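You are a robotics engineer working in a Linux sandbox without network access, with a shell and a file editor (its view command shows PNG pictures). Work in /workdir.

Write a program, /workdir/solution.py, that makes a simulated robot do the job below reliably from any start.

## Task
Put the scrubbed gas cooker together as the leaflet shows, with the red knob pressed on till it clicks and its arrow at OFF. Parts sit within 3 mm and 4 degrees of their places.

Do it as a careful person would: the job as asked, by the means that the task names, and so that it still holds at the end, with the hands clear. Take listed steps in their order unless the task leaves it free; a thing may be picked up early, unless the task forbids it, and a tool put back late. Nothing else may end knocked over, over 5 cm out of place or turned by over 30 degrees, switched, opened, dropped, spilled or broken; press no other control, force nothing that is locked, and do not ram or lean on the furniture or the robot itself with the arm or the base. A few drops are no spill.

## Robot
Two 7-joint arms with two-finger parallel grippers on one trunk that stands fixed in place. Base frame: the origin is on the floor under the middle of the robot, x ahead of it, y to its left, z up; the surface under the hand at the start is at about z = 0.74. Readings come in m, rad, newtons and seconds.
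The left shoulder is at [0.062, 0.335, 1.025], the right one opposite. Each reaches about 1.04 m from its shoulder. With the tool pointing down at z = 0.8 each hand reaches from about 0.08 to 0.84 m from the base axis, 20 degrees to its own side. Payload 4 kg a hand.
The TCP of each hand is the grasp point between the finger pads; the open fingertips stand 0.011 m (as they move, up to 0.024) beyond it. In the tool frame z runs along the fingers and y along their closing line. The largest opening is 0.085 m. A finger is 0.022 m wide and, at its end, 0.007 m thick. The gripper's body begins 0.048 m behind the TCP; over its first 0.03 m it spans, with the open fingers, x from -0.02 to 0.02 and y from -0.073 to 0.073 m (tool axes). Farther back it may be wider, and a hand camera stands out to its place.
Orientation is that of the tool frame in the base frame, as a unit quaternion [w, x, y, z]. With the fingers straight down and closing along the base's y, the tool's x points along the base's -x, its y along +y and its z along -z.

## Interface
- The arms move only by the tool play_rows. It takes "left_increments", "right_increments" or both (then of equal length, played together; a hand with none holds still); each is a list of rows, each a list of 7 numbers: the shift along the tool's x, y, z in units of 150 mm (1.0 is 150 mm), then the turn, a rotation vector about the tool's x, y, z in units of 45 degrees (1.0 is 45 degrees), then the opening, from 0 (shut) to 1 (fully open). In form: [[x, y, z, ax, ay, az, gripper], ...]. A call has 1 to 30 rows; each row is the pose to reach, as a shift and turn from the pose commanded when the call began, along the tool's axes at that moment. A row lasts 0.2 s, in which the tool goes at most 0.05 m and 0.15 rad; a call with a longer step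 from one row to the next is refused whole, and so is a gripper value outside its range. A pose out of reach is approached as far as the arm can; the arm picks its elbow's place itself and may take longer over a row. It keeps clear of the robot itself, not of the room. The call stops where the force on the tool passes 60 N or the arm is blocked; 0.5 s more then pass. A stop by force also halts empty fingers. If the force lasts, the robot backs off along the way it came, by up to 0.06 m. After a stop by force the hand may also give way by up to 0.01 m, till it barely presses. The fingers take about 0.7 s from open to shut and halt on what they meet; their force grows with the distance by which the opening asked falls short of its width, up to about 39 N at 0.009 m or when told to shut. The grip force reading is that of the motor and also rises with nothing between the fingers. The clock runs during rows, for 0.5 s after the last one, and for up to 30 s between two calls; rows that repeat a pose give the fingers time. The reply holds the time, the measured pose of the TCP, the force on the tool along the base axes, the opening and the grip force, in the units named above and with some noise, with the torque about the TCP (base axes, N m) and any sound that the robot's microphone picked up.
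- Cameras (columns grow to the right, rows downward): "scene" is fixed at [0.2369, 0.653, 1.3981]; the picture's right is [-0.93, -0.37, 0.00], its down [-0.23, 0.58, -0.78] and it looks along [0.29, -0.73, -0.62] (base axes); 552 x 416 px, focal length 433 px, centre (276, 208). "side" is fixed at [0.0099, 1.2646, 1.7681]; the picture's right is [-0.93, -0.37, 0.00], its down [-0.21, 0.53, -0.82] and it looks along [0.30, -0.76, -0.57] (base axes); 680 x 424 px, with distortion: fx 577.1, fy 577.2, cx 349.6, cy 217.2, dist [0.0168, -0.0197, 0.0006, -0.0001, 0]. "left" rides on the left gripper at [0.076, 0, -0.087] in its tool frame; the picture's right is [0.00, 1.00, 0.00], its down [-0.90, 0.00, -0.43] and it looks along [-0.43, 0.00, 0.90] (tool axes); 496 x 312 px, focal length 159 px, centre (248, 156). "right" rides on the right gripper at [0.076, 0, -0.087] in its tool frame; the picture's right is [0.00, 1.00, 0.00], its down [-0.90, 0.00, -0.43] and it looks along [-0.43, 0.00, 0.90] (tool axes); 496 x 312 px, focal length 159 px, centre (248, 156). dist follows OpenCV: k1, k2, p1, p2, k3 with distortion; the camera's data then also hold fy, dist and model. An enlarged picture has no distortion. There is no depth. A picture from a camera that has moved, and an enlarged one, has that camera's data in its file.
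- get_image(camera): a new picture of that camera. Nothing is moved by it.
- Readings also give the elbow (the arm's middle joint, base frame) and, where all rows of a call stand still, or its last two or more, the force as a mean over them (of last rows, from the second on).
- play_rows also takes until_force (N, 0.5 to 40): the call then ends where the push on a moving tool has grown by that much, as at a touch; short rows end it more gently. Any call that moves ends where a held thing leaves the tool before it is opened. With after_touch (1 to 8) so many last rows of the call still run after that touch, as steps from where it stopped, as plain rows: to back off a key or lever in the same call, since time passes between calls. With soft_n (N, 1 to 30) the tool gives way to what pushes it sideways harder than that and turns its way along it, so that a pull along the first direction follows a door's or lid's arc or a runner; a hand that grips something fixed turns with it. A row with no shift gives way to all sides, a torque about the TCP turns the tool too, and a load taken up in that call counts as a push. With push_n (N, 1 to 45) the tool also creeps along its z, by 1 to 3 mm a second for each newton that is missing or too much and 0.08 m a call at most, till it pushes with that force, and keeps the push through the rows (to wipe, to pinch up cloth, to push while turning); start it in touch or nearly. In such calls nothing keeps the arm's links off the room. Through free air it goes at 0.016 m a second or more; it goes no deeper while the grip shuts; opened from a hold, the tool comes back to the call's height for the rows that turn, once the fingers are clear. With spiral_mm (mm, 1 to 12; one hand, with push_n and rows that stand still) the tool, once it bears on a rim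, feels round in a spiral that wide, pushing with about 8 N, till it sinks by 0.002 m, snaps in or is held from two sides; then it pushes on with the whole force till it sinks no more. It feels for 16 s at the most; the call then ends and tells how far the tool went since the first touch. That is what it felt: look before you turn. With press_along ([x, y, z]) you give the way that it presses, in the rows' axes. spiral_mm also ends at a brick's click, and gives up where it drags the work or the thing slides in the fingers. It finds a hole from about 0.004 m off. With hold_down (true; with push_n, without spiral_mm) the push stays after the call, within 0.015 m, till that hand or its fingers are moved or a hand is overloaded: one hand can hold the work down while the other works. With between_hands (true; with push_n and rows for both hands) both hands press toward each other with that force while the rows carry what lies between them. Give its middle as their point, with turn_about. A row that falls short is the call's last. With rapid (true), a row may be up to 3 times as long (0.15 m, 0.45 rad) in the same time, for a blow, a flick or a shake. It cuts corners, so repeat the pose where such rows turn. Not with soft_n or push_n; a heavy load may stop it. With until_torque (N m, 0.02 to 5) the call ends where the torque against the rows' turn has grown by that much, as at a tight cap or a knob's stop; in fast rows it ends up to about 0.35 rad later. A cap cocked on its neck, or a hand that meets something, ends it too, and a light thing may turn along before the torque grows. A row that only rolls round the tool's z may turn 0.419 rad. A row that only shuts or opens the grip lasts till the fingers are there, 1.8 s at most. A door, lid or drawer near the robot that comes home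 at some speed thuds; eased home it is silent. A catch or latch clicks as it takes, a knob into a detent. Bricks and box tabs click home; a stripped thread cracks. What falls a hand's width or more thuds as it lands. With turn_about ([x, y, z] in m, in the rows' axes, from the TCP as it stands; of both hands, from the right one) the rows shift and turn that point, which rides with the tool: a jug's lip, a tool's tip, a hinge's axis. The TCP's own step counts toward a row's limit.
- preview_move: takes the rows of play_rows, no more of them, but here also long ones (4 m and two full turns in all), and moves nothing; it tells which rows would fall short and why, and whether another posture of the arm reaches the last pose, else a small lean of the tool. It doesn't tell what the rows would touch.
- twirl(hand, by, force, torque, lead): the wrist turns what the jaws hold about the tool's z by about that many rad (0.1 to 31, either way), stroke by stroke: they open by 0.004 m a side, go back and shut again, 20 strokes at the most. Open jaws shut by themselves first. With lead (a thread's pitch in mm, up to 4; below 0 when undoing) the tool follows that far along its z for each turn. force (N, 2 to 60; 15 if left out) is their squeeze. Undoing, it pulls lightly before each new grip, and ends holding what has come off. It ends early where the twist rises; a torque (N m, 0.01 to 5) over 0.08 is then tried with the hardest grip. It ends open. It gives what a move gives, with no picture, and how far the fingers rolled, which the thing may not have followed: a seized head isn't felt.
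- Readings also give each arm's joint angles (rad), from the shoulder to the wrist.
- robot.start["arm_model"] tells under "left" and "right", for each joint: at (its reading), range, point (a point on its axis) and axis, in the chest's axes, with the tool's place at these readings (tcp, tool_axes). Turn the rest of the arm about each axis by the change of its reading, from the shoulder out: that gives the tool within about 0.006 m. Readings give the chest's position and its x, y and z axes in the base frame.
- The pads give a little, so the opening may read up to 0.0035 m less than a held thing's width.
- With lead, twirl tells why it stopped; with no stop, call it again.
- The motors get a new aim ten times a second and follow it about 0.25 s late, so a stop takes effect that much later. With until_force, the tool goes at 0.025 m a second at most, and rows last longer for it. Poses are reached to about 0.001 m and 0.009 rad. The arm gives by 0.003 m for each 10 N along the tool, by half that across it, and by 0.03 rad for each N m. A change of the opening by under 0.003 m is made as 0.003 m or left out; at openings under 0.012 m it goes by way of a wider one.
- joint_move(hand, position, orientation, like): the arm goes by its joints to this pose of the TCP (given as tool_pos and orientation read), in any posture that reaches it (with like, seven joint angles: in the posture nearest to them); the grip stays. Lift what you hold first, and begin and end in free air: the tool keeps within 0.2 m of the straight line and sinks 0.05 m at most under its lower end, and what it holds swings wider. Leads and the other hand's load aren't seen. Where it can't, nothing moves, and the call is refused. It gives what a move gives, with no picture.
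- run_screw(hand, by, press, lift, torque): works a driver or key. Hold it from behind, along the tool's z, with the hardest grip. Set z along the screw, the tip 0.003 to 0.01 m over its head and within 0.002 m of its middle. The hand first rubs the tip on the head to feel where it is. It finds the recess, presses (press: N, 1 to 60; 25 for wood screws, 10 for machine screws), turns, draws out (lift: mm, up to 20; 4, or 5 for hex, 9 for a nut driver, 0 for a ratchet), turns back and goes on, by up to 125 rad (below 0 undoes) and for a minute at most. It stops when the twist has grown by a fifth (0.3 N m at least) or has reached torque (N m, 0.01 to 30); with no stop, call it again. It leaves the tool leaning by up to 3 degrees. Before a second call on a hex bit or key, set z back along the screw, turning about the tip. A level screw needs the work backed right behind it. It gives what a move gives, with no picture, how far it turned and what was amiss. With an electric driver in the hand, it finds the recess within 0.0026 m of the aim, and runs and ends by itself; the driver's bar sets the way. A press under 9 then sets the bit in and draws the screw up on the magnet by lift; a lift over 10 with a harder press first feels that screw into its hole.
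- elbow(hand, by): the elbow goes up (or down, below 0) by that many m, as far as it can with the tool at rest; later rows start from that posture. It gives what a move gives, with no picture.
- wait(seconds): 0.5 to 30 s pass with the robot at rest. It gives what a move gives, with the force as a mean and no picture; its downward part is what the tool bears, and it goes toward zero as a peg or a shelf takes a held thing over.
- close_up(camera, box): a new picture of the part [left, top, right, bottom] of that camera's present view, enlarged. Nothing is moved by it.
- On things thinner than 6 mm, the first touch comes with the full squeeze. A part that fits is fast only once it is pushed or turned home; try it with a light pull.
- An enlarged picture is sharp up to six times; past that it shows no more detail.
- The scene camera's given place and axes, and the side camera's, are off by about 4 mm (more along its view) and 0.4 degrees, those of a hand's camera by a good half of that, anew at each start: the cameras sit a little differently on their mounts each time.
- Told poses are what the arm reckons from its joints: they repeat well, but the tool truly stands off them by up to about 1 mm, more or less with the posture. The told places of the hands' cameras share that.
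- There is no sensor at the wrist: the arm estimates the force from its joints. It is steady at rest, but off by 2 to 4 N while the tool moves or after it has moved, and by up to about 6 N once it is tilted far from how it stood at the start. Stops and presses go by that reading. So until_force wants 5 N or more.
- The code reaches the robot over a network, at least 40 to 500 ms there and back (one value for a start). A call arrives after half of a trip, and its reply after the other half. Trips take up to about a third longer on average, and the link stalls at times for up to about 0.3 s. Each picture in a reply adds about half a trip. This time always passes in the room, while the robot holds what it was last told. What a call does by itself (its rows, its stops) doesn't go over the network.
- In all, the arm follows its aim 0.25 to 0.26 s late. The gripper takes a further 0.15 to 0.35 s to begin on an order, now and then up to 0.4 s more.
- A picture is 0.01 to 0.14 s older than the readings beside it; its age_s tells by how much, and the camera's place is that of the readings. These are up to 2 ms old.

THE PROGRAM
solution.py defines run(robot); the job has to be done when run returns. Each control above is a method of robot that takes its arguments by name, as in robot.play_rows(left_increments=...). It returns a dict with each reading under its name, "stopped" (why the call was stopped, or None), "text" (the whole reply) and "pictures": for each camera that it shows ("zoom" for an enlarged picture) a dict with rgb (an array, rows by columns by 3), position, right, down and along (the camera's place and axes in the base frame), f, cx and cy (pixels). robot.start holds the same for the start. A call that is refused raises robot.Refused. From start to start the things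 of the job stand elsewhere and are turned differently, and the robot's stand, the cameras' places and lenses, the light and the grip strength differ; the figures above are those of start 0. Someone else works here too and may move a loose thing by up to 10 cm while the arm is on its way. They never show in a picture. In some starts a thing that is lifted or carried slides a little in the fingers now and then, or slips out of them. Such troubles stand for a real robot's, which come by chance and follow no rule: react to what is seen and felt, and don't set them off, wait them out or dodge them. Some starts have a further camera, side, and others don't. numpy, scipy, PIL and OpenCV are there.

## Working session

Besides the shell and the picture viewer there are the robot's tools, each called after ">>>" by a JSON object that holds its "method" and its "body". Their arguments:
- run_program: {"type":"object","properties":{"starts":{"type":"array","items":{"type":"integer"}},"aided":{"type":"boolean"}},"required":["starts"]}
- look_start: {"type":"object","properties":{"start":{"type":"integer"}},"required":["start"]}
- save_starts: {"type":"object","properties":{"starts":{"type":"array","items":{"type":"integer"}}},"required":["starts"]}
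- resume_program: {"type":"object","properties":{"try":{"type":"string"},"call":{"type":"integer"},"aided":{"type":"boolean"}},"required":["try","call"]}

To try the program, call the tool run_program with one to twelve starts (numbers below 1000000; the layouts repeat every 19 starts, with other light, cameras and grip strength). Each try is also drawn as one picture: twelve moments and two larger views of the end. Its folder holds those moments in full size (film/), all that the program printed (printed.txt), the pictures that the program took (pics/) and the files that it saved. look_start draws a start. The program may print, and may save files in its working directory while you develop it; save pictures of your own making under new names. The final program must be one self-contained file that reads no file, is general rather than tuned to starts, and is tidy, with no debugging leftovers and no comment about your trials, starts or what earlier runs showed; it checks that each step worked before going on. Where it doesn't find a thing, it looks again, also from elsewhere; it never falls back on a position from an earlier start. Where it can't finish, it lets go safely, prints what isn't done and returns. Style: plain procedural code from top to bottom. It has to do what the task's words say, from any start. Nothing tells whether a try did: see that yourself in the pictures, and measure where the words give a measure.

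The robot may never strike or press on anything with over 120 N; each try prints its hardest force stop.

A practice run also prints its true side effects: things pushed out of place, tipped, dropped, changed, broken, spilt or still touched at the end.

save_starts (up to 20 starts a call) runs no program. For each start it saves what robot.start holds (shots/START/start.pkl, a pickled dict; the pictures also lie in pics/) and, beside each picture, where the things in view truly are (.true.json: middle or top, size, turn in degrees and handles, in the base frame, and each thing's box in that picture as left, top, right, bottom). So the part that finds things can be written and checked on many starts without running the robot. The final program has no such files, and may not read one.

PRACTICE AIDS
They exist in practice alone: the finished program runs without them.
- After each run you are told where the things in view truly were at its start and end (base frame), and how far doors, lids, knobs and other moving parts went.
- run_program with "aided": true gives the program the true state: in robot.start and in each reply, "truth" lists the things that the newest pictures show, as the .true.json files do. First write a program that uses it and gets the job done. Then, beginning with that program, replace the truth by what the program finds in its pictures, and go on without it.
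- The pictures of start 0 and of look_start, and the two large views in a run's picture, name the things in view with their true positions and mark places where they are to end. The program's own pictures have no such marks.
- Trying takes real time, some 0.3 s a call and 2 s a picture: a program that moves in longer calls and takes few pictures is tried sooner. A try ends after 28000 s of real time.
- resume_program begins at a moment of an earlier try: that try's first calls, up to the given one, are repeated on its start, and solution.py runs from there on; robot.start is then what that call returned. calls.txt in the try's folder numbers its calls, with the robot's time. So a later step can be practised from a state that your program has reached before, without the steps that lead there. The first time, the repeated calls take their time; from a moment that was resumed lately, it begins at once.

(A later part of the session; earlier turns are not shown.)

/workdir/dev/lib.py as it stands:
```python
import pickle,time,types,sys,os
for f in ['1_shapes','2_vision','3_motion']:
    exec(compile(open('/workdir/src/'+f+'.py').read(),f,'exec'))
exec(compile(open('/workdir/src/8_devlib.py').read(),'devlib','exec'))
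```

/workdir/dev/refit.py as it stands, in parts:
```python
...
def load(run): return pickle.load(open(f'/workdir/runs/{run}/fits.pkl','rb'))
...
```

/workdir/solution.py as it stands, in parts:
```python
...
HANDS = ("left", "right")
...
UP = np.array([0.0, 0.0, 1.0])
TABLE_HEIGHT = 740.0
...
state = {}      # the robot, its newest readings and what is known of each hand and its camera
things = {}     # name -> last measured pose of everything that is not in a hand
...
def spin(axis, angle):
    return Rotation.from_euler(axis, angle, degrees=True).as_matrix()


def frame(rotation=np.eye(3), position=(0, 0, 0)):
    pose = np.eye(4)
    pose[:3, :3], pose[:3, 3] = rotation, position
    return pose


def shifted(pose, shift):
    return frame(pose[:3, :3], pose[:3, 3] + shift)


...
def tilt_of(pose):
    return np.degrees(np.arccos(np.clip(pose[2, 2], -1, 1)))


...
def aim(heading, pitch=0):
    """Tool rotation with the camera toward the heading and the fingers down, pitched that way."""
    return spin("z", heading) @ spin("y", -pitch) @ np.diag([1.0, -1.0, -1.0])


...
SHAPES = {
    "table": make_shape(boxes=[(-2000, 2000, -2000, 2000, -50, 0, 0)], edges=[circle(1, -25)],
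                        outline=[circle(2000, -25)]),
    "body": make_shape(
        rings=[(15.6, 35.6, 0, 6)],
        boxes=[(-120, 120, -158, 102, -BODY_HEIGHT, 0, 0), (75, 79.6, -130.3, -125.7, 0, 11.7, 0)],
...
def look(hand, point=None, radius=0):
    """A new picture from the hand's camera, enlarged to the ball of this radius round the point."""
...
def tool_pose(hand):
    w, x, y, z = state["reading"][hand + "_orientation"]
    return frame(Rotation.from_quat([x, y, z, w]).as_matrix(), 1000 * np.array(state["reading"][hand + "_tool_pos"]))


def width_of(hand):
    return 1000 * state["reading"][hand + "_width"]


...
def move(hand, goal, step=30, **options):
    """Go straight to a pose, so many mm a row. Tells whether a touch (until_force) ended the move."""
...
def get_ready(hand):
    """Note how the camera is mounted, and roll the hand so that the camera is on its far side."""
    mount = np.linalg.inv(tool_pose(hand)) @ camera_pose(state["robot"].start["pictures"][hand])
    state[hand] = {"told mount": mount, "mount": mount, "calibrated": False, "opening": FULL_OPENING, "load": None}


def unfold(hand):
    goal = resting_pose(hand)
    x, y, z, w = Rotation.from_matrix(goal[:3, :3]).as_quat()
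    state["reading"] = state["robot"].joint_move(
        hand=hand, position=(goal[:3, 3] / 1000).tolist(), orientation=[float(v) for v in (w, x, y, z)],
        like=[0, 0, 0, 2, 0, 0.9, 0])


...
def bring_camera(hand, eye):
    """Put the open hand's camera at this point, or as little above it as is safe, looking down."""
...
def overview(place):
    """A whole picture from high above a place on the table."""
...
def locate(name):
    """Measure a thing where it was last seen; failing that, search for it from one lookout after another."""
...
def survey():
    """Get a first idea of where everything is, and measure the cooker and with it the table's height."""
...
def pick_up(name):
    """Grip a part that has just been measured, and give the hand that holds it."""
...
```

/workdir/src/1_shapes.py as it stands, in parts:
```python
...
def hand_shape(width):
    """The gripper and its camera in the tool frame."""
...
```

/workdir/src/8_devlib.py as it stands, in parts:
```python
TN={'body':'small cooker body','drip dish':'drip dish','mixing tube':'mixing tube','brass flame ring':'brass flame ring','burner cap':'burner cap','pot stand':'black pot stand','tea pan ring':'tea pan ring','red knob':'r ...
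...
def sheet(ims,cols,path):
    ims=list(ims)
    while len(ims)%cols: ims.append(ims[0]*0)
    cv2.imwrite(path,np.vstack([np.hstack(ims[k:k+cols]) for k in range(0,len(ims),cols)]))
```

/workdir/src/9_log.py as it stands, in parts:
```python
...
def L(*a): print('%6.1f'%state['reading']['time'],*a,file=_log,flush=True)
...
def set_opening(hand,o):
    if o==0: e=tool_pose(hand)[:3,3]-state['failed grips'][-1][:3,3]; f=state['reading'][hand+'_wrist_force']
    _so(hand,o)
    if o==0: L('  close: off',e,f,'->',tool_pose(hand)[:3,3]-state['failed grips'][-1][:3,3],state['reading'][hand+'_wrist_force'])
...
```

View /workdir/dev/m.png

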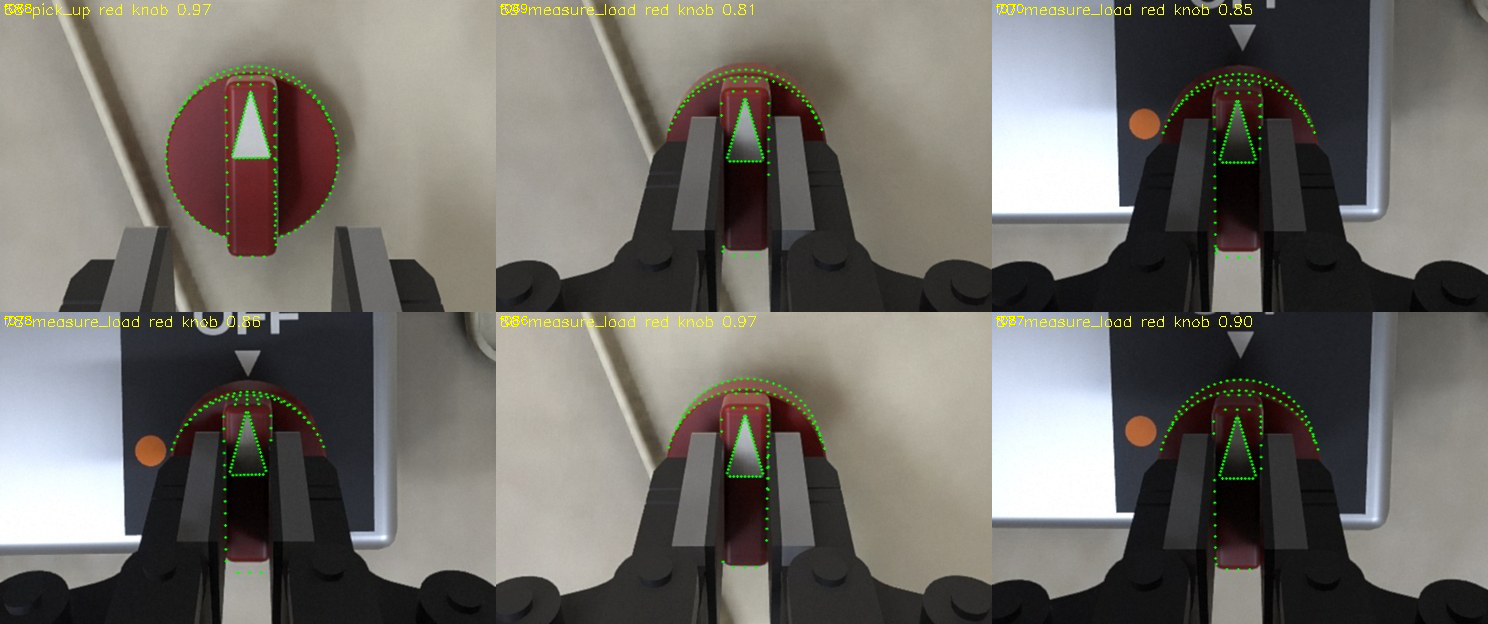

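```bash
cd /workdir && awk '$1>345 && $1<420' runs/015_start17/log.txt | cut -c1-200; python3 - <<'E'
import json,glob,numpy as np
for s in range(19):
    f=sorted(glob.glob(f'shots/{s}/**/*scene*.true.json',recursive=True))
    if not f: print(s,'none'); continue
    T=json.load(open(f[0])); T=T if isinstance(T,list) else T.get('things',T)
    print(s,' '.join('%s(%d,%d%s)'%(t['name'].split()[-1][:4],t['centre'][0]*1000,t['centre'][1]*1000,',%d°'%t['yaw'] if 'body' in t['name'] else '') for t in T if 'tray' not in t['name']))
E
cat dev/arm.py | head -60
```

```text
 345.1   fit#68 inspect left brass flame ring q=0.97 [691.7 -85.8 842.5] moved [-0.  -0.3 -0.2] 0.0 tilt 0.0 err [-1.3 -0.8  0.5] yaw -0.0 ttilt 0
 348.1   fit#69 inspect left brass flame ring q=0.88 [691.6 -85.8 842.5] moved [-0.   0.  -0.1] 0.0 tilt 0.0 err [-1.4 -0.8  0.5] yaw -0.0 ttilt 0
 348.1 #215 locate ['brass flame ring'] 
 348.1 #215 is_seated ['pot stand'] (np.True_, array([ 0.1, -0.8, -1. ]), 'tilt 0.0')
 355.0   fit#70 inspect left tea pan ring q=0.22 [723.9 333.4 746.7] moved [ 5.6  2.7 -0. ] 2.8 tilt 0.0 err [-8.1 -0.6 -2.2] yaw -8.4 ttilt 0
 355.0   fit#71 inspect left tea pan ring q=0.57 [728.9 332.3 750.8] moved [ 5.  -1.2  4.1] 7.5 tilt 5.5 err [-3.1 -1.7  1.9] yaw -3.4 ttilt 0
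 358.6   fit#72 inspect left tea pan ring q=0.71 [731.2 332.1 748.2] moved [ 2.3 -0.1 -2.6] 4.1 tilt 5.5 err [-0.8 -1.9 -0.7] yaw 0.7 ttilt 0
 358.6   fit#73 inspect left tea pan ring q=1.00 [731.5 332.1 748.5] moved [ 0.3 -0.   0.2] 5.4 tilt 0.1 err [-0.5 -1.9 -0.5] yaw 0.2 ttilt 0
 358.6 #221 locate ['tea pan ring'] 
 358.6 #221 is_seated ['tea pan ring'] (False, array([  38.5,  418.8, -125.5]), 'tilt 2.8')
 358.6 !! #221 plan_grip there is no way to grip the tea pan ring
 358.6 !! #221 pick_up there is no way to grip the tea pan ring
 361.9 #222 clear_hands [] 
 368.5   fit#74 inspect right body q=0.63 [685.9 -82.  776. ] moved [-0.6  1.2 -6.1] 0.8 tilt 0.0 err [-4.6  3.1 -5.9] yaw -8.8 ttilt 0
 372.2   fit#75 inspect right body q=0.27 [691.7 -83.7 782.5] moved [ 5.8 -1.8  6.5] 7.5 tilt 0.0 err [1.2 1.3 0.6] yaw -1.2 ttilt 0
 376.3 #231 search ['body'] [(0.51, array([695., -88., 812.]), 0), (0.19, array([672., -41., 813.]), 0), (0.17, array([ 684., -238.,  813.]), 0)]
 392.2 #234 search ['body'] [(0.55, array([691., -87., 812.]), 0), (0.26, array([ 702., -104.,  812.]), 0), (0.14, array([666., -41., 813.]), 0)]
 405.9 #237 search ['body'] [(0.28, array([655., 129., 812.]), 0), (0.18, array([706., -71., 813.]), 0), (0.13, array([699.,  15., 812.]), 0)]
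 415.6 #239 search ['body'] [(0.27, array([692., -63., 813.]), 0), (0.26, array([ 708., -105.,  812.]), 0), (0.1, array([ 736., -118.,  812.]), 0)]
0 body(580,-112,-86°) dish(670,-375) tube(615,-510) ring(354,-470) cap(541,-355) stan(629,165) ring(505,279) knob(500,147)
1 body(650,-26,-86°) dish(720,-275) tube(665,-410) ring(416,-296) cap(591,-255) stan(673,246) ring(590,391) knob(544,268)
2 body(648,94,-87°) dish(713,-187) tube(656,-321) ring(392,-216) cap(585,-165) stan(693,375) ring(593,510) knob(562,381)
3 body(694,35,-94°) dish(770,-225) tube(715,-360) ring(536,-224) cap(641,-205) stan(743,322) ring(623,439) knob(613,307)
4 body(694,81,-88°) dish(758,-170) tube(705,-306) ring(479,-231) cap(629,-152) stan(722,353) ring(641,500) knob(594,377)
5 body(634,-72,-91°) dish(720,-325) tube(665,-460) ring(489,-354) cap(591,-305) stan(676,203) ring(546,309) knob(548,177)
6 body(645,-57,-95°) dish(720,-325) tube(665,-460) ring(384,-382) cap(591,-305) stan(673,207) ring(603,359) knob(547,240) leaf(932,26)
7 body(707,-37,-93°) dish(770,-275) tube(715,-410) ring(532,-339) cap(641,-255) stan(721,295) ring(603,414) knob(592,282)
8 body(687,-17,-92°) dish(770,-275) tube(715,-410) ring(527,-346) cap(641,-255) stan(735,259) ring(606,365) knob(607,233)
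9 body(654,-36,-89°) dish(702,-270) tube(647,-405) ring(575,-348) cap(573,-250) stan(687,274) ring(583,406) knob(557,277)
10 body(607,-34,-87°) dish(662,-287) tube(606,-422) ring(440,-289) cap(533,-266) stan(636,222) ring(534,355) knob(506,226)
11 body(634,-73,-92°) dish(706,-319) tube(659,-457) ring(582,-477) cap(576,-307) stan(695,205) ring(584,330) knob(565,200)
12 body(633,29,-99°) dish(720,-225) tube(665,-360) ring(591,-282) cap(591,-205) stan(696,332) ring(587,460) knob(566,330)
13 body(625,-79,-94°) dish(720,-325) tube(665,-460) ring(499,-396) cap(591,-305) stan(678,206) ring(550,314) knob(550,182)
14 body(659,-19,-90°) dish(720,-275) tube(665,-410) ring(504,-375) cap(591,-255) stan(691,281) ring(573,401) knob(561,269)
15 body(578,26,-84°) dish(670,-225) tube(615,-360) ring(403,-225) cap(541,-205) stan(644,306) ring(542,438) knob(514,309)
16 body(697,-58,-88°) dish(757,-327) tube(699,-461) ring(611,-492) cap(629,-304) stan(746,187) ring(656,328) knob(616,202)
17 body(708,-86,87°) dish(820,-325) tube(765,-460) ring(600,-410) cap(691,-305) stan(804,205) ring(702,338) knob(674,209)
18 body(648,-18,-100°) dish(720,-275) tube(665,-410) ring(500,-282) cap(591,-255) stan(692,249) ring(589,381) knob(562,252)
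import sys; sys.path.insert(0,'dev')
from shapefit import *
e=np.array([-0.33,0.09,-1.6,0.71,3.26,1.53]); po=np.array([629.36,164.74,744.14]); out=[]
for D,f,a in [('006','stand3',45),('006','stand3',135),('006','stand3',225),('004','stand_bz',45),('004','stand_bz',225),('004','stand_bz',315)]:
    p=pickle.load(open(f'runs/{D}_start0/{f}.pkl','rb')); C=cam(p,e,0); R=Rz(-78.44+a)
    side=np.sign(((C[0]-po)@R)[1])*2.4
    u,v=np.meshgrid(np.arange(20,100,0.16),np.arange(80,-10,-0.16)); X=np.stack([u,u*0+side,v],-1)@R.T+po
    q=proj(p,C,X).astype(np.float32); im=cv2.remap(p['rgb'],q[...,0],q[...,1],cv2.INTER_CUBIC); im=(255*(im/255)**0.55).astype(np.uint8)
    for t in np.arange(0,100,10): k=int(t/0.16); cv2.line(im,(k,0),(k,900),(0,160,0),1); cv2.line(im,(0,k),(900,k),(0,160,0),1)
    out.append(im)
cv2.imwrite('dev/m.png',np.vstack([np.hstack(out[:3]),np.hstack(out[3:])])[...,::-1])
```

```bash
cd /workdir && cat > dev/x_tumble.py <<'E'

def pack(w): return {k:(v if k!='image' else np.round((v/100)**2*255).astype(np.uint8)) for k,v in w.items() if k in('hand','tool','camera','f','centre','size','image')}
def _run(robot):
    state.update(robot=robot, reading=robot.start, fitted=[], clicked=False)
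    state["failed grips"] = []
    things.clear(); things["table"] = frame(position=(0, 0, TABLE_HEIGHT))
    for hand in HANDS: get_ready(hand)
    for hand in HANDS: unfold(hand)
    survey()
    rng=np.random.default_rng(int(abs(things['body'][0,3]*1000)))
    out=[]
    for name in ['red knob','tea pan ring','burner cap','brass flame ring','mixing tube']:
        try:
            locate(name); hand=pick_up(name)
            t=tool_pose(hand); wild=rng.random()<0.6
            move(hand,shifted(t,UP*(110 if wild else rng.uniform(40,90))),15); t=tool_pose(hand)
            if wild:
                g=frame(aim(0,rng.uniform(50,65)),t[:3,3]); move(hand,g)
                g=g@frame(spin('z',rng.choice([-1,1])*rng.uniform(30,120))); move(hand,g)
            else: move(hand,t@frame(spin('y',rng.uniform(0,25))))
            L('tilt at release',name,tilt_of(tool_pose(hand)@state[hand]['load']['pose']),tool_pose(hand)[:3,3])
            state[hand]['load']=None; set_opening(hand,85); state['reading']=robot.wait(seconds=3)
            move(hand,frame(aim(0,15),(*t[:2,3].clip((430,-520),(650,520)),1020)))
            look(hand); robot.get_image(camera='scene'); c=1000*np.array(_truth[TN[name]]['centre'])
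            L('landed',name,_truth[TN[name]])
            if c[2]<700: continue
            over=overview(c[:2].clip((430,-520),(680,520))+rng.normal(size=2)*40); hand=over['hand']; vs=[]
            c=1000*np.array(_truth[TN[name]]['centre'])
            for side in (-50,50):
                bring_camera(hand,c+(-20,side,170)); vs.append(pack(look(hand,c+rng.normal(size=3)*2,SHAPES[name]['radius']+22)))
            out.append(dict(name=name,over=pack(over),views=vs,truth=_truth[TN[name]],things=dict(things),colour=state[hand]['table colour'],width=width_of(hand)))
            pickle.dump(out,open('tumble.pkl','wb'))
            things[name]=frame(position=c-UP*10)
        except (RuntimeError,robot.Refused) as e:
            L('!!',name,e)
            for h in HANDS: state[h]['load']=None; set_opening(h,85)
E
cat src/[1-5]_*.py src/8_devlib.py src/9_log.py dev/x_tumble.py > solution.py
```

```text
(no output)
```

>>> {"method": "run_program", "body": {"starts": [0,1,2,3,4,6,7,8], "aided": true}}

```text
start 0: the program ran to its end; ended at 275 s after 145 calls; force stops 0; side effects: stove tube was dropped, not set down; stove crown was dropped, not set down; picture: runs/016_start0/film.png
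truly, at the start (base frame, m): small cooker body middle [0.58, -0.112, 0.782], turned -86.0 degrees; drip dish middle [0.67, -0.375, 0.751], turned -90.0 degrees; mixing tube middle [0.615, -0.51, 0.772], turned -90.0 degrees; brass flame ring middle [0.354, -0.47, 0.749], turned -149.0 degrees; burner cap middle [0.541, -0.355, 0.752], turned -90.0 degrees; black pot stand middle [0.629, 0.165, 0.778], turned -78.0 degrees; tea pan ring middle [0.505, 0.279, 0.749], turned -78.0 degrees; red flame knob middle [0.5, 0.147, 0.757], turned -8.0 degrees; right cooker tray middle [0.635, -0.425, 0.745], turned -90.0 degrees; left cooker tray middle [0.592, 0.207, 0.745], turned -78.0 degrees
truly, at the end (base frame, m): small cooker body middle [0.58, -0.112, 0.782], turned -86.0 degrees; drip dish middle [0.67, -0.375, 0.751], turned -90.0 degrees; mixing tube middle [0.702, -0.468, 0.767], turned 50.0 degrees; brass flame ring middle [0.41, -0.499, 0.749], turned -133.0 degrees; burner cap middle [0.557, -0.355, 0.752], turned -100.0 degrees; black pot stand middle [0.63, 0.165, 0.778], turned -78.0 degrees; tea pan ring middle [0.586, 0.192, 0.759], turned 46.0 degrees; red flame knob middle [0.318, 0.117, 0.753], turned -35.0 degrees; right cooker tray middle [0.635, -0.425, 0.745], turned -90.0 degrees; small gas cooker leaflet middle [0.879, -0.118, 0.873], turned -90.0 degrees; left cooker tray middle [0.592, 0.207, 0.745], turned -78.0 degrees

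start 1: the program ran to its end; ended at 230 s after 148 calls; force stops 0; side effects: none; picture: runs/016_start1/film.png
truly, at the start (base frame, m): small cooker body middle [0.65, -0.026, 0.782], turned -86.0 degrees; drip dish middle [0.72, -0.275, 0.751], turned -90.0 degrees; mixing tube middle [0.665, -0.41, 0.772], turned -90.0 degrees; brass flame ring middle [0.416, -0.296, 0.749], turned -34.0 degrees; burner cap middle [0.591, -0.255, 0.752], turned -90.0 degrees; black pot stand middle [0.673, 0.246, 0.778], turned -96.0 degrees; tea pan ring middle [0.59, 0.391, 0.749], turned -96.0 degrees; red flame knob middle [0.544, 0.268, 0.757], turned -26.0 degrees; right cooker tray middle [0.685, -0.325, 0.745], turned -90.0 degrees; left cooker tray middle [0.65, 0.296, 0.745], turned -96.0 degrees
truly, at the end (base frame, m): small cooker body middle [0.65, -0.026, 0.782], turned -86.0 degrees; drip dish middle [0.72, -0.275, 0.751], turned -90.0 degrees; mixing tube middle [0.974, -0.401, 0.768], turned 3.0 degrees; brass flame ring middle [0.523, -0.231, 0.749], turned -79.0 degrees; burner cap middle [0.611, -0.256, 0.752], turned -108.0 degrees; black pot stand middle [0.673, 0.246, 0.778], turned -96.0 degrees; tea pan ring middle [0.699, 0.364, 0.755], turned -161.0 degrees; red flame knob middle [0.567, 0.311, 0.757], turned -27.0 degrees; right cooker tray middle [0.685, -0.325, 0.745], turned -90.0 degrees; small gas cooker leaflet middle [0.925, -0.02, 0.873], turned -90.0 degrees; left cooker tray middle [0.65, 0.296, 0.745], turned -96.0 degrees

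start 2: the program ran to its end; ended at 212 s after 128 calls; force stops 0; side effects: none; picture: runs/016_start2/film.png
truly, at the start (base frame, m): small cooker body middle [0.648, 0.094, 0.782], turned -87.0 degrees; drip dish middle [0.713, -0.187, 0.751], turned -91.0 degrees; mixing tube middle [0.656, -0.321, 0.772], turned -91.0 degrees; brass flame ring middle [0.392, -0.216, 0.749], turned 103.0 degrees; burner cap middle [0.585, -0.165, 0.752], turned -91.0 degrees; black pot stand middle [0.693, 0.375, 0.778], turned -89.0 degrees; tea pan ring middle [0.593, 0.51, 0.749], turned -89.0 degrees; red flame knob middle [0.562, 0.381, 0.757], turned -19.0 degrees; right cooker tray middle [0.678, -0.236, 0.745], turned -91.0 degrees
truly, at the end (base frame, m): small cooker body middle [0.648, 0.094, 0.782], turned -87.0 degrees; drip dish middle [0.713, -0.187, 0.751], turned -91.0 degrees; mixing tube middle [0.589, -0.268, 0.772], turned -83.0 degrees; brass flame ring middle [0.453, -0.198, 0.749], turned 102.0 degrees; burner cap middle [0.591, -0.166, 0.752], turned -100.0 degrees; black pot stand middle [0.693, 0.375, 0.778], turned -89.0 degrees; tea pan ring middle [0.709, 0.484, 0.756], turned -44.0 degrees; red flame knob middle [0.565, 0.389, 0.761], turned -19.0 degrees; right cooker tray middle [0.678, -0.236, 0.745], turned -91.0 degrees; left cooker tray middle [0.664, 0.423, 0.745], turned -89.0 degrees

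start 3: the program ran to its end; ended at 237 s after 145 calls; force stops 0; side effects: stove tube was dropped, not set down; stove cap was dropped, not set down; stove crown was dropped, not set down; picture: runs/016_start3/film.png
truly, at the start (base frame, m): small cooker body middle [0.694, 0.035, 0.782], turned -94.0 degrees; drip dish middle [0.77, -0.225, 0.751], turned -90.0 degrees; mixing tube middle [0.715, -0.36, 0.772], turned -90.0 degrees; brass flame ring middle [0.536, -0.224, 0.749], turned -85.0 degrees; burner cap middle [0.641, -0.205, 0.752], turned -90.0 degrees; black pot stand middle [0.743, 0.322, 0.778], turned -80.0 degrees; tea pan ring middle [0.623, 0.439, 0.749], turned -80.0 degrees; red flame knob middle [0.613, 0.307, 0.757], turned -10.0 degrees; right cooker tray middle [0.735, -0.275, 0.745], turned -90.0 degrees
truly, at the end (base frame, m): small cooker body middle [0.694, 0.035, 0.782], turned -94.0 degrees; drip dish middle [0.771, -0.225, 0.751], turned -90.0 degrees; mixing tube middle [0.816, -0.394, 0.767], turned -137.0 degrees; brass flame ring middle [0.587, -0.14, 0.756], turned -8.0 degrees; burner cap middle [0.676, -0.198, 0.752], turned -132.0 degrees; black pot stand middle [0.743, 0.322, 0.778], turned -80.0 degrees; tea pan ring middle [0.63, 0.438, 0.749], turned -80.0 degrees; red flame knob middle [0.617, 0.322, 0.757], turned 172.0 degrees; right cooker tray middle [0.735, -0.275, 0.745], turned -90.0 degrees; left cooker tray middle [0.707, 0.364, 0.745], turned -80.0 degrees; small gas cooker leaflet middle [0.979, 0.045, 0.873], turned -89.0 degrees

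start 4: the program ran to its end; ended at 214 s after 151 calls; force stops 0; side effects: none; picture: runs/016_start4/film.png
truly, at the start (base frame, m): small cooker body middle [0.694, 0.081, 0.782], turned -88.0 degrees; drip dish middle [0.758, -0.17, 0.751], turned -89.0 degrees; mixing tube middle [0.705, -0.306, 0.772], turned -89.0 degrees; brass flame ring middle [0.479, -0.231, 0.749], turned -36.0 degrees; burner cap middle [0.629, -0.152, 0.752], turned -89.0 degrees; black pot stand middle [0.722, 0.353, 0.778], turned -97.0 degrees; tea pan ring middle [0.641, 0.5, 0.749], turned -97.0 degrees; red flame knob middle [0.594, 0.377, 0.757], turned -27.0 degrees; right cooker tray middle [0.724, -0.221, 0.745], turned -89.0 degrees
truly, at the end (base frame, m): small cooker body middle [0.694, 0.081, 0.782], turned -88.0 degrees; drip dish middle [0.758, -0.17, 0.751], turned -89.0 degrees; mixing tube middle [0.716, -0.308, 0.772], turned -88.0 degrees; brass flame ring middle [0.563, -0.355, 0.749], turned 176.0 degrees; burner cap middle [0.645, -0.157, 0.752], turned -103.0 degrees; black pot stand middle [0.722, 0.353, 0.778], turned -97.0 degrees; tea pan ring middle [0.709, 0.612, 0.745], turned 114.0 degrees; red flame knob middle [0.592, 0.381, 0.757], turned -27.0 degrees; right cooker tray middle [0.725, -0.221, 0.745], turned -89.0 degrees; left cooker tray middle [0.7, 0.404, 0.745], turned -97.0 degrees; small gas cooker leaflet middle [0.978, 0.049, 0.873], turned -90.0 degrees

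start 6: the program ran to its end; ended at 239 s after 123 calls; force stops 0; side effects: none; picture: runs/016_start6/film.png
truly, at the start (base frame, m): small cooker body middle [0.645, -0.057, 0.782], turned -95.0 degrees; drip dish middle [0.72, -0.325, 0.751], turned -90.0 degrees; mixing tube middle [0.665, -0.46, 0.772], turned -90.0 degrees; brass flame ring middle [0.384, -0.382, 0.749], turned 124.0 degrees; burner cap middle [0.591, -0.305, 0.752], turned -90.0 degrees; black pot stand middle [0.673, 0.207, 0.778], turned -101.0 degrees; tea pan ring middle [0.603, 0.359, 0.749], turned -101.0 degrees; red flame knob middle [0.547, 0.24, 0.757], turned -31.0 degrees; left cooker tray middle [0.654, 0.259, 0.745], turned -101.0 degrees; small gas cooker leaflet middle [0.932, 0.026, 0.873], turned -90.0 degrees
truly, at the end (base frame, m): small cooker body middle [0.645, -0.057, 0.782], turned -95.0 degrees; drip dish middle [0.72, -0.325, 0.751], turned -90.0 degrees; mixing tube middle [0.719, -0.486, 0.767], turned -55.0 degrees; brass flame ring middle [0.396, -0.37, 0.749], turned 124.0 degrees; burner cap middle [0.586, -0.312, 0.752], turned -104.0 degrees; black pot stand middle [0.673, 0.207, 0.778], turned -101.0 degrees; tea pan ring middle [0.707, 0.394, 0.762], turned 35.0 degrees; red flame knob middle [0.682, 0.368, 0.757], turned 111.0 degrees; right cooker tray middle [0.685, -0.375, 0.745], turned -90.0 degrees; left cooker tray middle [0.654, 0.259, 0.745], turned -101.0 degrees

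start 7: the program ran to its end; ended at 219 s after 127 calls; force stops 0; side effects: stove tube was dropped, not set down; stove cap was dropped, not set down; picture: runs/016_start7/film.png
truly, at the start (base frame, m): small cooker body middle [0.707, -0.037, 0.782], turned -93.0 degrees; drip dish middle [0.77, -0.275, 0.751], turned -90.0 degrees; mixing tube middle [0.715, -0.41, 0.772], turned -90.0 degrees; brass flame ring middle [0.532, -0.339, 0.749], turned 136.0 degrees; burner cap middle [0.641, -0.255, 0.752], turned -90.0 degrees; black pot stand middle [0.721, 0.295, 0.778], turned -81.0 degrees; tea pan ring middle [0.603, 0.414, 0.749], turned -81.0 degrees; red flame knob middle [0.592, 0.282, 0.757], turned -11.0 degrees
truly, at the end (base frame, m): small cooker body middle [0.707, -0.037, 0.782], turned -93.0 degrees; drip dish middle [0.77, -0.275, 0.751], turned -90.0 degrees; mixing tube middle [0.792, -0.398, 0.767], turned 119.0 degrees; brass flame ring middle [0.64, -0.438, 0.753], turned -98.0 degrees; burner cap middle [0.641, -0.236, 0.752], turned 151.0 degrees; black pot stand middle [0.721, 0.295, 0.778], turned -81.0 degrees; tea pan ring middle [0.602, 0.415, 0.749], turned -81.0 degrees; red flame knob middle [0.609, 0.306, 0.757], turned -11.0 degrees; right cooker tray middle [0.735, -0.326, 0.745], turned -90.0 degrees; left cooker tray middle [0.686, 0.338, 0.745], turned -81.0 degrees; small gas cooker leaflet middle [0.975, -0.02, 0.873], turned -90.0 degrees

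start 8: the program ran to its end; ended at 232 s after 146 calls; force stops 0; side effects: stove cap was dropped, not set down; stove crown was dropped, not set down; stove tube was dropped, not set down; picture: runs/016_start8/film.png
truly, at the start (base frame, m): small cooker body middle [0.687, -0.017, 0.782], turned -92.0 degrees; drip dish middle [0.77, -0.275, 0.751], turned -90.0 degrees; mixing tube middle [0.715, -0.41, 0.772], turned -90.0 degrees; brass flame ring middle [0.527, -0.346, 0.749], turned 43.0 degrees; burner cap middle [0.641, -0.255, 0.752], turned -90.0 degrees; black pot stand middle [0.735, 0.259, 0.778], turned -75.0 degrees; tea pan ring middle [0.606, 0.365, 0.749], turned -75.0 degrees; red flame knob middle [0.607, 0.233, 0.757], turned -5.0 degrees; right cooker tray middle [0.735, -0.325, 0.745], turned -90.0 degrees; left cooker tray middle [0.696, 0.298, 0.745], turned -75.0 degrees
truly, at the end (base frame, m): small cooker body middle [0.687, -0.017, 0.782], turned -92.0 degrees; drip dish middle [0.77, -0.275, 0.751], turned -90.0 degrees; mixing tube middle [0.735, -0.434, 0.767], turned -60.0 degrees; brass flame ring middle [0.645, -0.347, 0.753], turned 80.0 degrees; burner cap middle [0.658, -0.269, 0.752], turned -107.0 degrees; black pot stand middle [0.735, 0.259, 0.778], turned -75.0 degrees; tea pan ring middle [0.603, 0.366, 0.749], turned -76.0 degrees; red flame knob middle [0.586, 0.126, 0.753], turned -16.0 degrees; right cooker tray middle [0.735, -0.325, 0.745], turned -90.0 degrees; left cooker tray middle [0.696, 0.298, 0.745], turned -75.0 degrees
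```

```bash
cd /workdir && grep -hE "landed|!!|tilt at" runs/016_*/log.txt | sed -E "s/'name': '[a-z ]*', //; s/'size.*'yaw'/'yaw'/" | awk '/tilt at/{t=$0;sub(/.*release/,"",t);sub(/\[.*/,"",t);n=split(t,a," ");r=int(a[n]);next}{print r,$0}' | sort -k4,5 -s | cut -c1-140; cat > dev/tum.py <<'E'
exec(open('/workdir/dev/refit.py').read().split("if __name__")[0])
import glob
def tumbles():
    out=[]
    for f in sorted(glob.glob('/workdir/runs/*/tumble.pkl')):
        for e in pickle.load(open(f,'rb')): e['run']=f.split('/')[-2]; out.append(e)
    return out
def unpack(e,v):
    v=dict(v); v['image']=100*np.sqrt(v['image'].astype(np.float32)/255); v['gripper']=hand_shape(e['width']); state[v['hand']]={'table colour':e['colour']}; return v
E
python3 - <<'E'
exec(open('/workdir/dev/tum.py').read())
ims=[]
for e in tumbles():
    if e['truth']['tilt']>25:
        im=e['views'][0]['image'][...,::-1][:,80:-80].copy(); cv2.putText(im,'%s %s t%d'%(e['run'][4:],e['name'][-9:],e['truth']['tilt']),(3,14),0,.5,(0,255,255),1); ims.append((e['name'],im))
ims.sort(key=first_of); print(len(ims)); sheet([i for _,i in ims][:20],5,'dev/m.png')
E
```

```text
12  209.3 !! #127 pick_up the mixing tube is no longer where it was
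58   62.4 !! #22 pick_up the red knob is no longer where it was
58  193.8 !! #97 pick_up the brass flame ring does not sit in the fingers as it should
26  225.6 landed brass flame ring {'centre': [0.41, -0.499, 0.749], 'yaw': -133.0, 'tilt': 0, 'foot_top_z': [0.74, 0.759]}
37  189.8 landed brass flame ring {'centre': [0.523, -0.231, 0.749], 'yaw': -79.0, 'tilt': 0, 'foot_top_z': [0.74, 0.759]}
12  196.7 landed brass flame ring {'centre': [0.453, -0.198, 0.749], 'yaw': 102.0, 'tilt': 0, 'foot_top_z': [0.74, 0.759]}
45  190.9 landed brass flame ring {'centre': [0.587, -0.14, 0.756], 'yaw': -8.0, 'tilt': 164, 'foot_top_z': [0.738, 0.774]}
45  182.0 landed brass flame ring {'centre': [0.563, -0.355, 0.749], 'yaw': 176.0, 'tilt': 180, 'foot_top_z': [0.74, 0.759]}
58  193.8 !! brass flame ring the brass flame ring does not sit in the fingers as it should
44  175.2 landed brass flame ring {'centre': [0.64, -0.438, 0.753], 'yaw': -98.0, 'tilt': 180, 'foot_top_z': [0.744, 0.763]}
42  193.7 landed brass flame ring {'centre': [0.645, -0.347, 0.753], 'yaw': 80.0, 'tilt': 0, 'foot_top_z': [0.744, 0.763]}
14  187.9 landed burner cap {'centre': [0.557, -0.355, 0.752], 'yaw': -100.0, 'tilt': 0, 'foot_top_z': [0.744, 0.761]}
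14  154.6 landed burner cap {'centre': [0.61, -0.256, 0.752], 'yaw': -108.0, 'tilt': 0, 'foot_top_z': [0.744, 0.761]}
4  161.5 landed burner cap {'centre': [0.591, -0.166, 0.752], 'yaw': -100.0, 'tilt': 0, 'foot_top_z': [0.744, 0.761]}
55  156.5 landed burner cap {'centre': [0.676, -0.198, 0.752], 'yaw': -131.0, 'tilt': 0, 'foot_top_z': [0.744, 0.761]}
22  144.8 landed burner cap {'centre': [0.644, -0.157, 0.752], 'yaw': -103.0, 'tilt': 0, 'foot_top_z': [0.744, 0.761]}
58  172.4 !! burner cap the burner cap slipped in the fingers
52  136.8 landed burner cap {'centre': [0.641, -0.236, 0.752], 'yaw': 151.0, 'tilt': 0, 'foot_top_z': [0.744, 0.761]}
51  158.1 landed burner cap {'centre': [0.658, -0.269, 0.752], 'yaw': -107.0, 'tilt': 0, 'foot_top_z': [0.744, 0.761]}
50  267.9 landed mixing tube {'centre': [0.702, -0.468, 0.767], 'yaw': 50.0, 'tilt': 69, 'foot_top_z': [0.727, 0.807]}
51  224.2 landed mixing tube {'centre': [0.974, -0.401, 0.768], 'yaw': 3.0, 'tilt': 180, 'foot_top_z': [0.74, 0.797]}
12  209.3 !! mixing tube the mixing tube is no longer where it was
66  231.3 landed mixing tube {'centre': [0.816, -0.394, 0.767], 'yaw': -137.0, 'tilt': 69, 'foot_top_z': [0.721, 0.813]}
11  209.5 landed mixing tube {'centre': [0.716, -0.308, 0.772], 'yaw': -88.0, 'tilt': 0, 'foot_top_z': [0.744, 0.801]}
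58  231.1 landed mixing tube {'centre': [0.719, -0.486, 0.767], 'yaw': -55.0, 'tilt': 69, 'foot_top_z': [0.72, 0.814]}
56  211.6 landed mixing tube {'centre': [0.792, -0.398, 0.767], 'yaw': 119.0, 'tilt': 69, 'foot_top_z': [0.721, 0.813]}
38  225.6 landed mixing tube {'centre': [0.735, -0.434, 0.767], 'yaw': -60.0, 'tilt': 68, 'foot_top_z': [0.728, 0.807]}
61  100.6 landed red knob {'centre': [0.318, 0.117, 0.753], 'yaw': -35.0, 'tilt': 135, 'foot_top_z': [0.731, 0.775]}
16   80.7 landed red knob {'centre': [0.567, 0.311, 0.757], 'yaw': -27.0, 'tilt': 0, 'foot_top_z': [0.744, 0.77]}
8   86.9 landed red knob {'centre': [0.565, 0.389, 0.761], 'yaw': -19.0, 'tilt': 88, 'foot_top_z': [0.744, 0.779]}
52   91.9 landed red knob {'centre': [0.617, 0.322, 0.757], 'yaw': 172.0, 'tilt': 0, 'foot_top_z': [0.744, 0.77]}
3   78.6 landed red knob {'centre': [0.592, 0.381, 0.757], 'yaw': -27.0, 'tilt': 0, 'foot_top_z': [0.744, 0.77]}
50   92.5 landed red knob {'centre': [0.618, 0.385, 0.762], 'yaw': -139.0, 'tilt': 102, 'foot_top_z': [0.741, 0.782]}
58   62.4 !! red knob the red knob is no longer where it was
55   86.7 landed red knob {'centre': [0.586, 0.126, 0.753], 'yaw': -16.0, 'tilt': 0, 'foot_top_z': [0.74, 0.766]}
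42  149.6 landed tea pan ring {'centre': [0.586, 0.192, 0.759], 'yaw': 46.0, 'tilt': 13, 'foot_top_z': [0.742, 0.776]}
54  117.5 landed tea pan ring {'centre': [0.699, 0.364, 0.755], 'yaw': -161.0, 'tilt': 8, 'foot_top_z': [0.741, 0.769]}
57  126.1 landed tea pan ring {'centre': [0.709, 0.484, 0.756], 'yaw': -44.0, 'tilt': 9, 'foot_top_z': [0.741, 0.771]}
0  117.9 landed tea pan ring {'centre': [0.63, 0.438, 0.749], 'yaw': -80.0, 'tilt': 0, 'foot_top_z': [0.744, 0.754]}
55  111.2 landed tea pan ring {'centre': [0.709, 0.612, 0.745], 'yaw': 114.0, 'tilt': 0, 'foot_top_z': [0.74, 0.75]}
58  140.6 landed tea pan ring {'centre': [0.707, 0.394, 0.762], 'yaw': 35.0, 'tilt': 22, 'foot_top_z': [0.734, 0.789]}
10   92.0 landed tea pan ring {'centre': [0.602, 0.415, 0.749], 'yaw': -81.0, 'tilt': 0, 'foot_top_z': [0.744, 0.754]}
9  117.6 landed tea pan ring {'centre': [0.603, 0.366, 0.749], 'yaw': -76.0, 'tilt': 0, 'foot_top_z': [0.744, 0.754]}
12
```

View /workdir/dev/m.png

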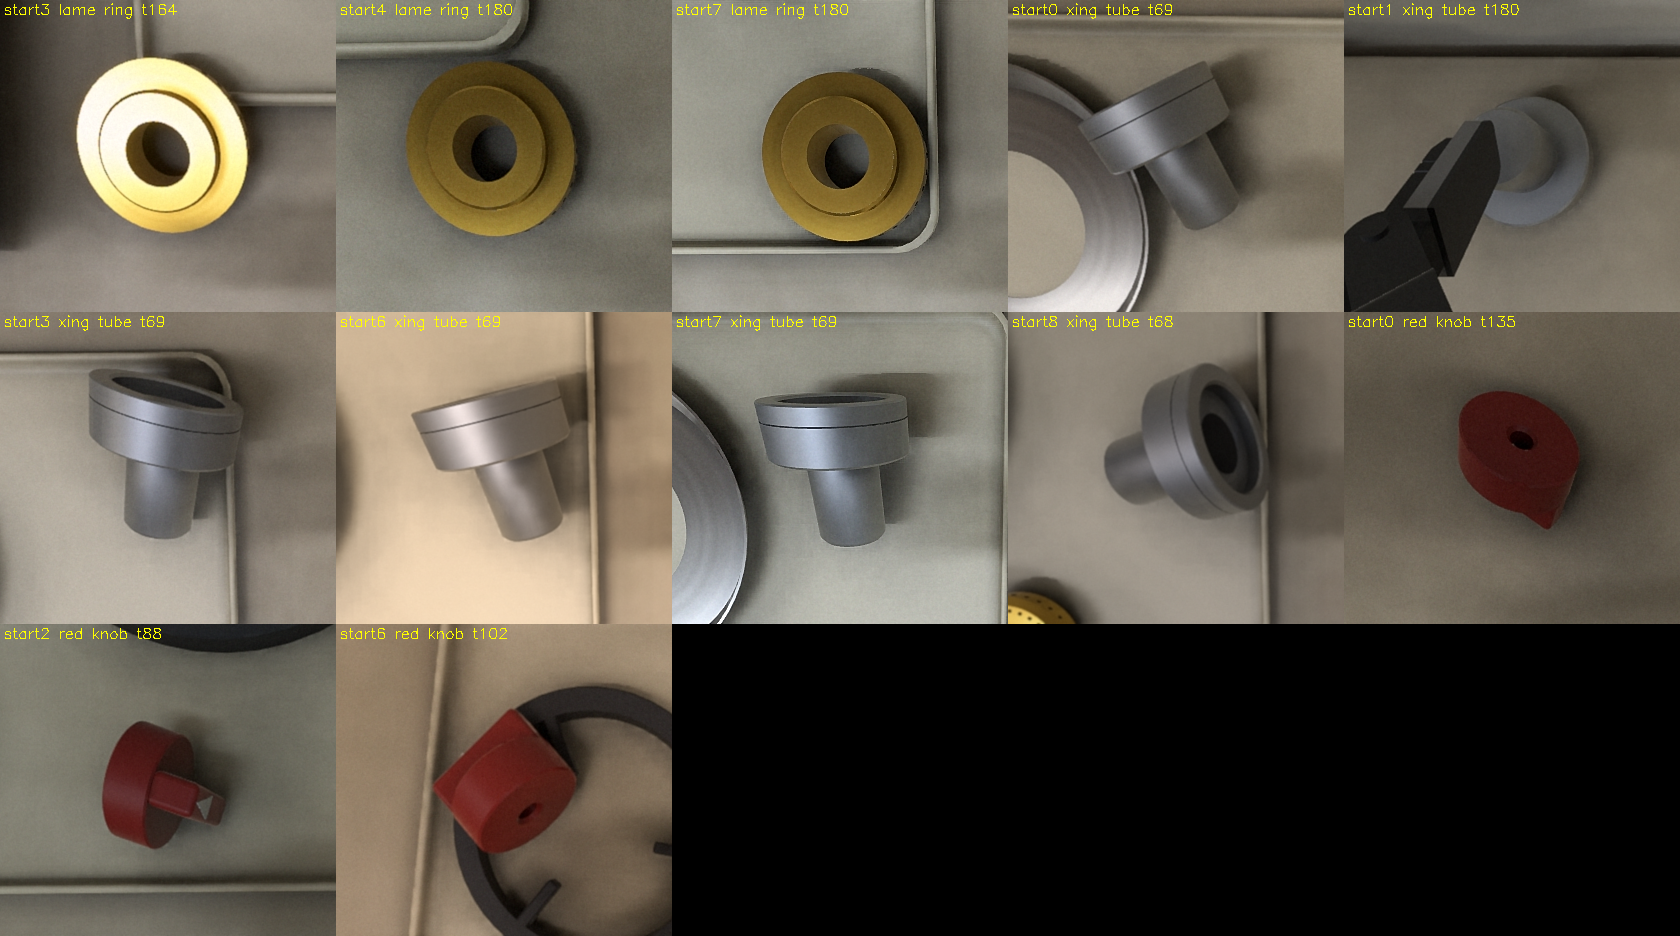

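```bash
cd /workdir && awk '$1>150 && $1<200' runs/016_start6/log.txt | cut -c1-230; ls runs/015_start9 | grep -v jpg; cat runs/015_start9/printed.txt; python3 - <<'E'
import pickle,numpy as np
np.set_printoptions(precision=3,suppress=True,linewidth=200)
s=pickle.load(open('/workdir/shots/0/start.pkl','rb'))
for h in ('left','right'):
    m=s['arm_model'][h]
    if isinstance(m,dict):
        for k,v in m.items():
            if k=='joints':
                for j in v: print(h,j)
            else: print(h,k,v)
E
```

```text
 153.0   fit#14 inspect right burner cap q=0.91 [ 589.8 -305.9  750.5] moved [0.4 0.6 0.8] 0.0 tilt 0.0 err [-1.2 -0.9 -1.5] yaw 0.0 ttilt 0
 155.8   fit#15 inspect right burner cap q=1.00 [ 589.9 -305.7  751.4] moved [0.  0.1 0.9] 0.0 tilt 0.0 err [-1.1 -0.7 -0.6] yaw -0.0 ttilt 0
 155.8 #74 locate ['burner cap'] 
 155.8 #74 plan_grip ['burner cap'] ('right', 'heading -15 lean 0', 'clutter 0.03')
 158.3   fit#16 pick_up right burner cap q=1.00 [ 589.8 -305.4  751. ] moved [-0.1  0.4  0.1] 0.0 tilt 0.0 err [-1.2 -0.4 -1. ] yaw 0.0 ttilt 0
 163.3 #80 settle ['right'] [-0.1  0.5  0.1]
 168.0   close: off [-0.1 -0.2 -0.4] [-1.2, 0.8, 1.2] -> [ 0.  -0.2 -0. ] [-1.1, 0.7, 1.1]
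 169.6   fit#17 measure_load right burner cap q=1.00 [ 588.8 -306.7  768.2] moved [-0.4 -1.  -0.1] 0.4 tilt 0.4 err [-1.2 -0.7 -1.8] yaw 0.0 ttilt 1
 169.6 #84 pick_up ['burner cap'] width 39.6 force 31.1
 169.6    #85 SLID burner cap [ -2.5   7.  128.3] tilt 0 z [0.744, 0.761] 0.0285
 169.6    DROP [('burner cap', [0.5902, -0.3056, 0.9006], {'name': 'burner cap', 'centre': [0.586, -0.312, 0.752], 'size': [0.04, 0.04, 0.017], 'yaw': -104.0, 'tilt': 0, 'foot_top_z': [0.744, 0.761]})]
 169.6    #85 play_rows {} STOP: stopped in row 8 (right hand): the held thing left the tool; the commanded pose is now the measured  [] [[0.0, -0.8, -1.6]]
 172.4 !! burner cap the burner cap slipped in the fingers
 177.8   fit#18 inspect right brass flame ring q=0.88 [ 383.7 -383.7  749.6] moved [ 0.2 -0.9 -1.9] 0.0 tilt 0.0 err [-0.3 -1.7  0.6] yaw 0.0 ttilt 0
 180.8   fit#19 inspect right brass flame ring q=0.95 [ 384.1 -383.8  749.2] moved [ 0.4 -0.1 -0.4] 0.0 tilt 0.0 err [ 0.1 -1.8  0.2] yaw 0.0 ttilt 0
 180.8 #90 locate ['brass flame ring'] 
 180.8 #90 plan_grip ['brass flame ring'] ('right', 'heading -45 lean 0', 'clutter 0.00')
 185.8   fit#20 pick_up right brass flame ring q=0.93 [ 382.4 -382.5  749.6] moved [-1.5  1.3  0.2] 0.0 tilt 0.0 err [-1.6 -0.5  0.6] yaw -0.0 ttilt 0
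 187.6 #93 settle ['right'] [-0.5 -0.  -0.1]
 192.2   close: off [ 0.9 -0.   0.3] [-0.2, -0.9, -0.1] -> [0.9 0.2 0.5] [-0.6, -0.5, 0.0]
 193.8   fit#21 measure_load right brass flame ring q=0.32 [ 384.2 -381.7  780.8] moved [ 1.8  0.7 12.7] 2.7 tilt 2.2 err [ 4.2  3.3 31.8] yaw 0.0 ttilt 0
 193.8 !! #97 pick_up the brass flame ring does not sit in the fingers as it should
 193.8 !! brass flame ring the brass flame ring does not sit in the fingers as it should
 193.8    #98 TRUTH MOVED brass flame ring [0.38, -0.385, 0.749] -> [0.396, -0.37, 0.749] yaw 123.0 124.0 tilt 0
calls.txt
film
film.png
fits.pkl
log.txt
pics
printed.txt
solution.py
burner cap: the burner cap slipped in the fingers
The cooker is assembled.
left at [0.41242, 0.39846, -0.27646, 1.12521, 0.10507, 1.62944, 2.48029]
left range [[-3.05433, 3.05433], [-2.19911, 2.19911], [-3.05433, 3.05433], [0.03491, 2.53073], [-3.05433, 3.05433], [-2.04204, 2.04204], [-3.05433, 3.05433]]
left point [[0.06, 0.33, -0.1284], [0.0622, 0.3349, 0.0], [0.1395, 0.3081, 0.1939], [0.2103, 0.2704, 0.3885], [0.3705, 0.1376, 0.4018], [0.4539, 0.0725, 0.4082], [0.4539, 0.072, 0.2407]]
left axis [[0.0, 0.0, -1.0], [0.4008, 0.9162, 0.0], [0.3554, -0.1555, 0.9217], [0.616, 0.7806, -0.1059], [0.7875, -0.6133, 0.0604], [0.6145, 0.7889, -0.0012], [0.0007, -0.002, -1.0]]
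left slides [False, False, False, False, False, False, False]
left tcp [0.454, 0.0717, 0.0987]
left tool_axes [[-1.0, 0.0004, -0.0007], [0.0004, 1.0, -0.002], [0.0007, -0.002, -1.0]]
right at [0.62448, 0.50126, 1.12137, 1.47463, -0.45152, 1.44426, -2.64016]
right range [[-3.05433, 3.05433], [-2.19911, 2.19911], [-3.05433, 3.05433], [0.03491, 2.53073], [-3.05433, 3.05433], [-2.04204, 2.04204], [-3.05433, 3.05433]]
right point [[0.06, -0.33, -0.1284], [0.0631, -0.3344, 0.0], [0.1489, -0.2804, 0.1845], [0.2334, -0.2161, 0.3662], [0.417, -0.3107, 0.3377], [0.5092, -0.3612, 0.3246], [0.5097, -0.3612, 0.1571]]
right axis [[0.0, 0.0, 1.0], [-0.5847, 0.8113, 0.0], [-0.3899, -0.281, -0.877], [0.3868, 0.8143, -0.4329], [-0.8693, 0.4786, 0.1236], [0.4823, 0.876, 0.0002], [-0.0023, 0.001, 1.0]]
right slides [False, False, False, False, False, False, False]
right tcp [0.51, -0.3614, 0.0151]
right tool_axes [[-1.0, 0.0019, -0.0023], [0.0019, 1.0, -0.001], [0.0023, -0.001, -1.0]]
```

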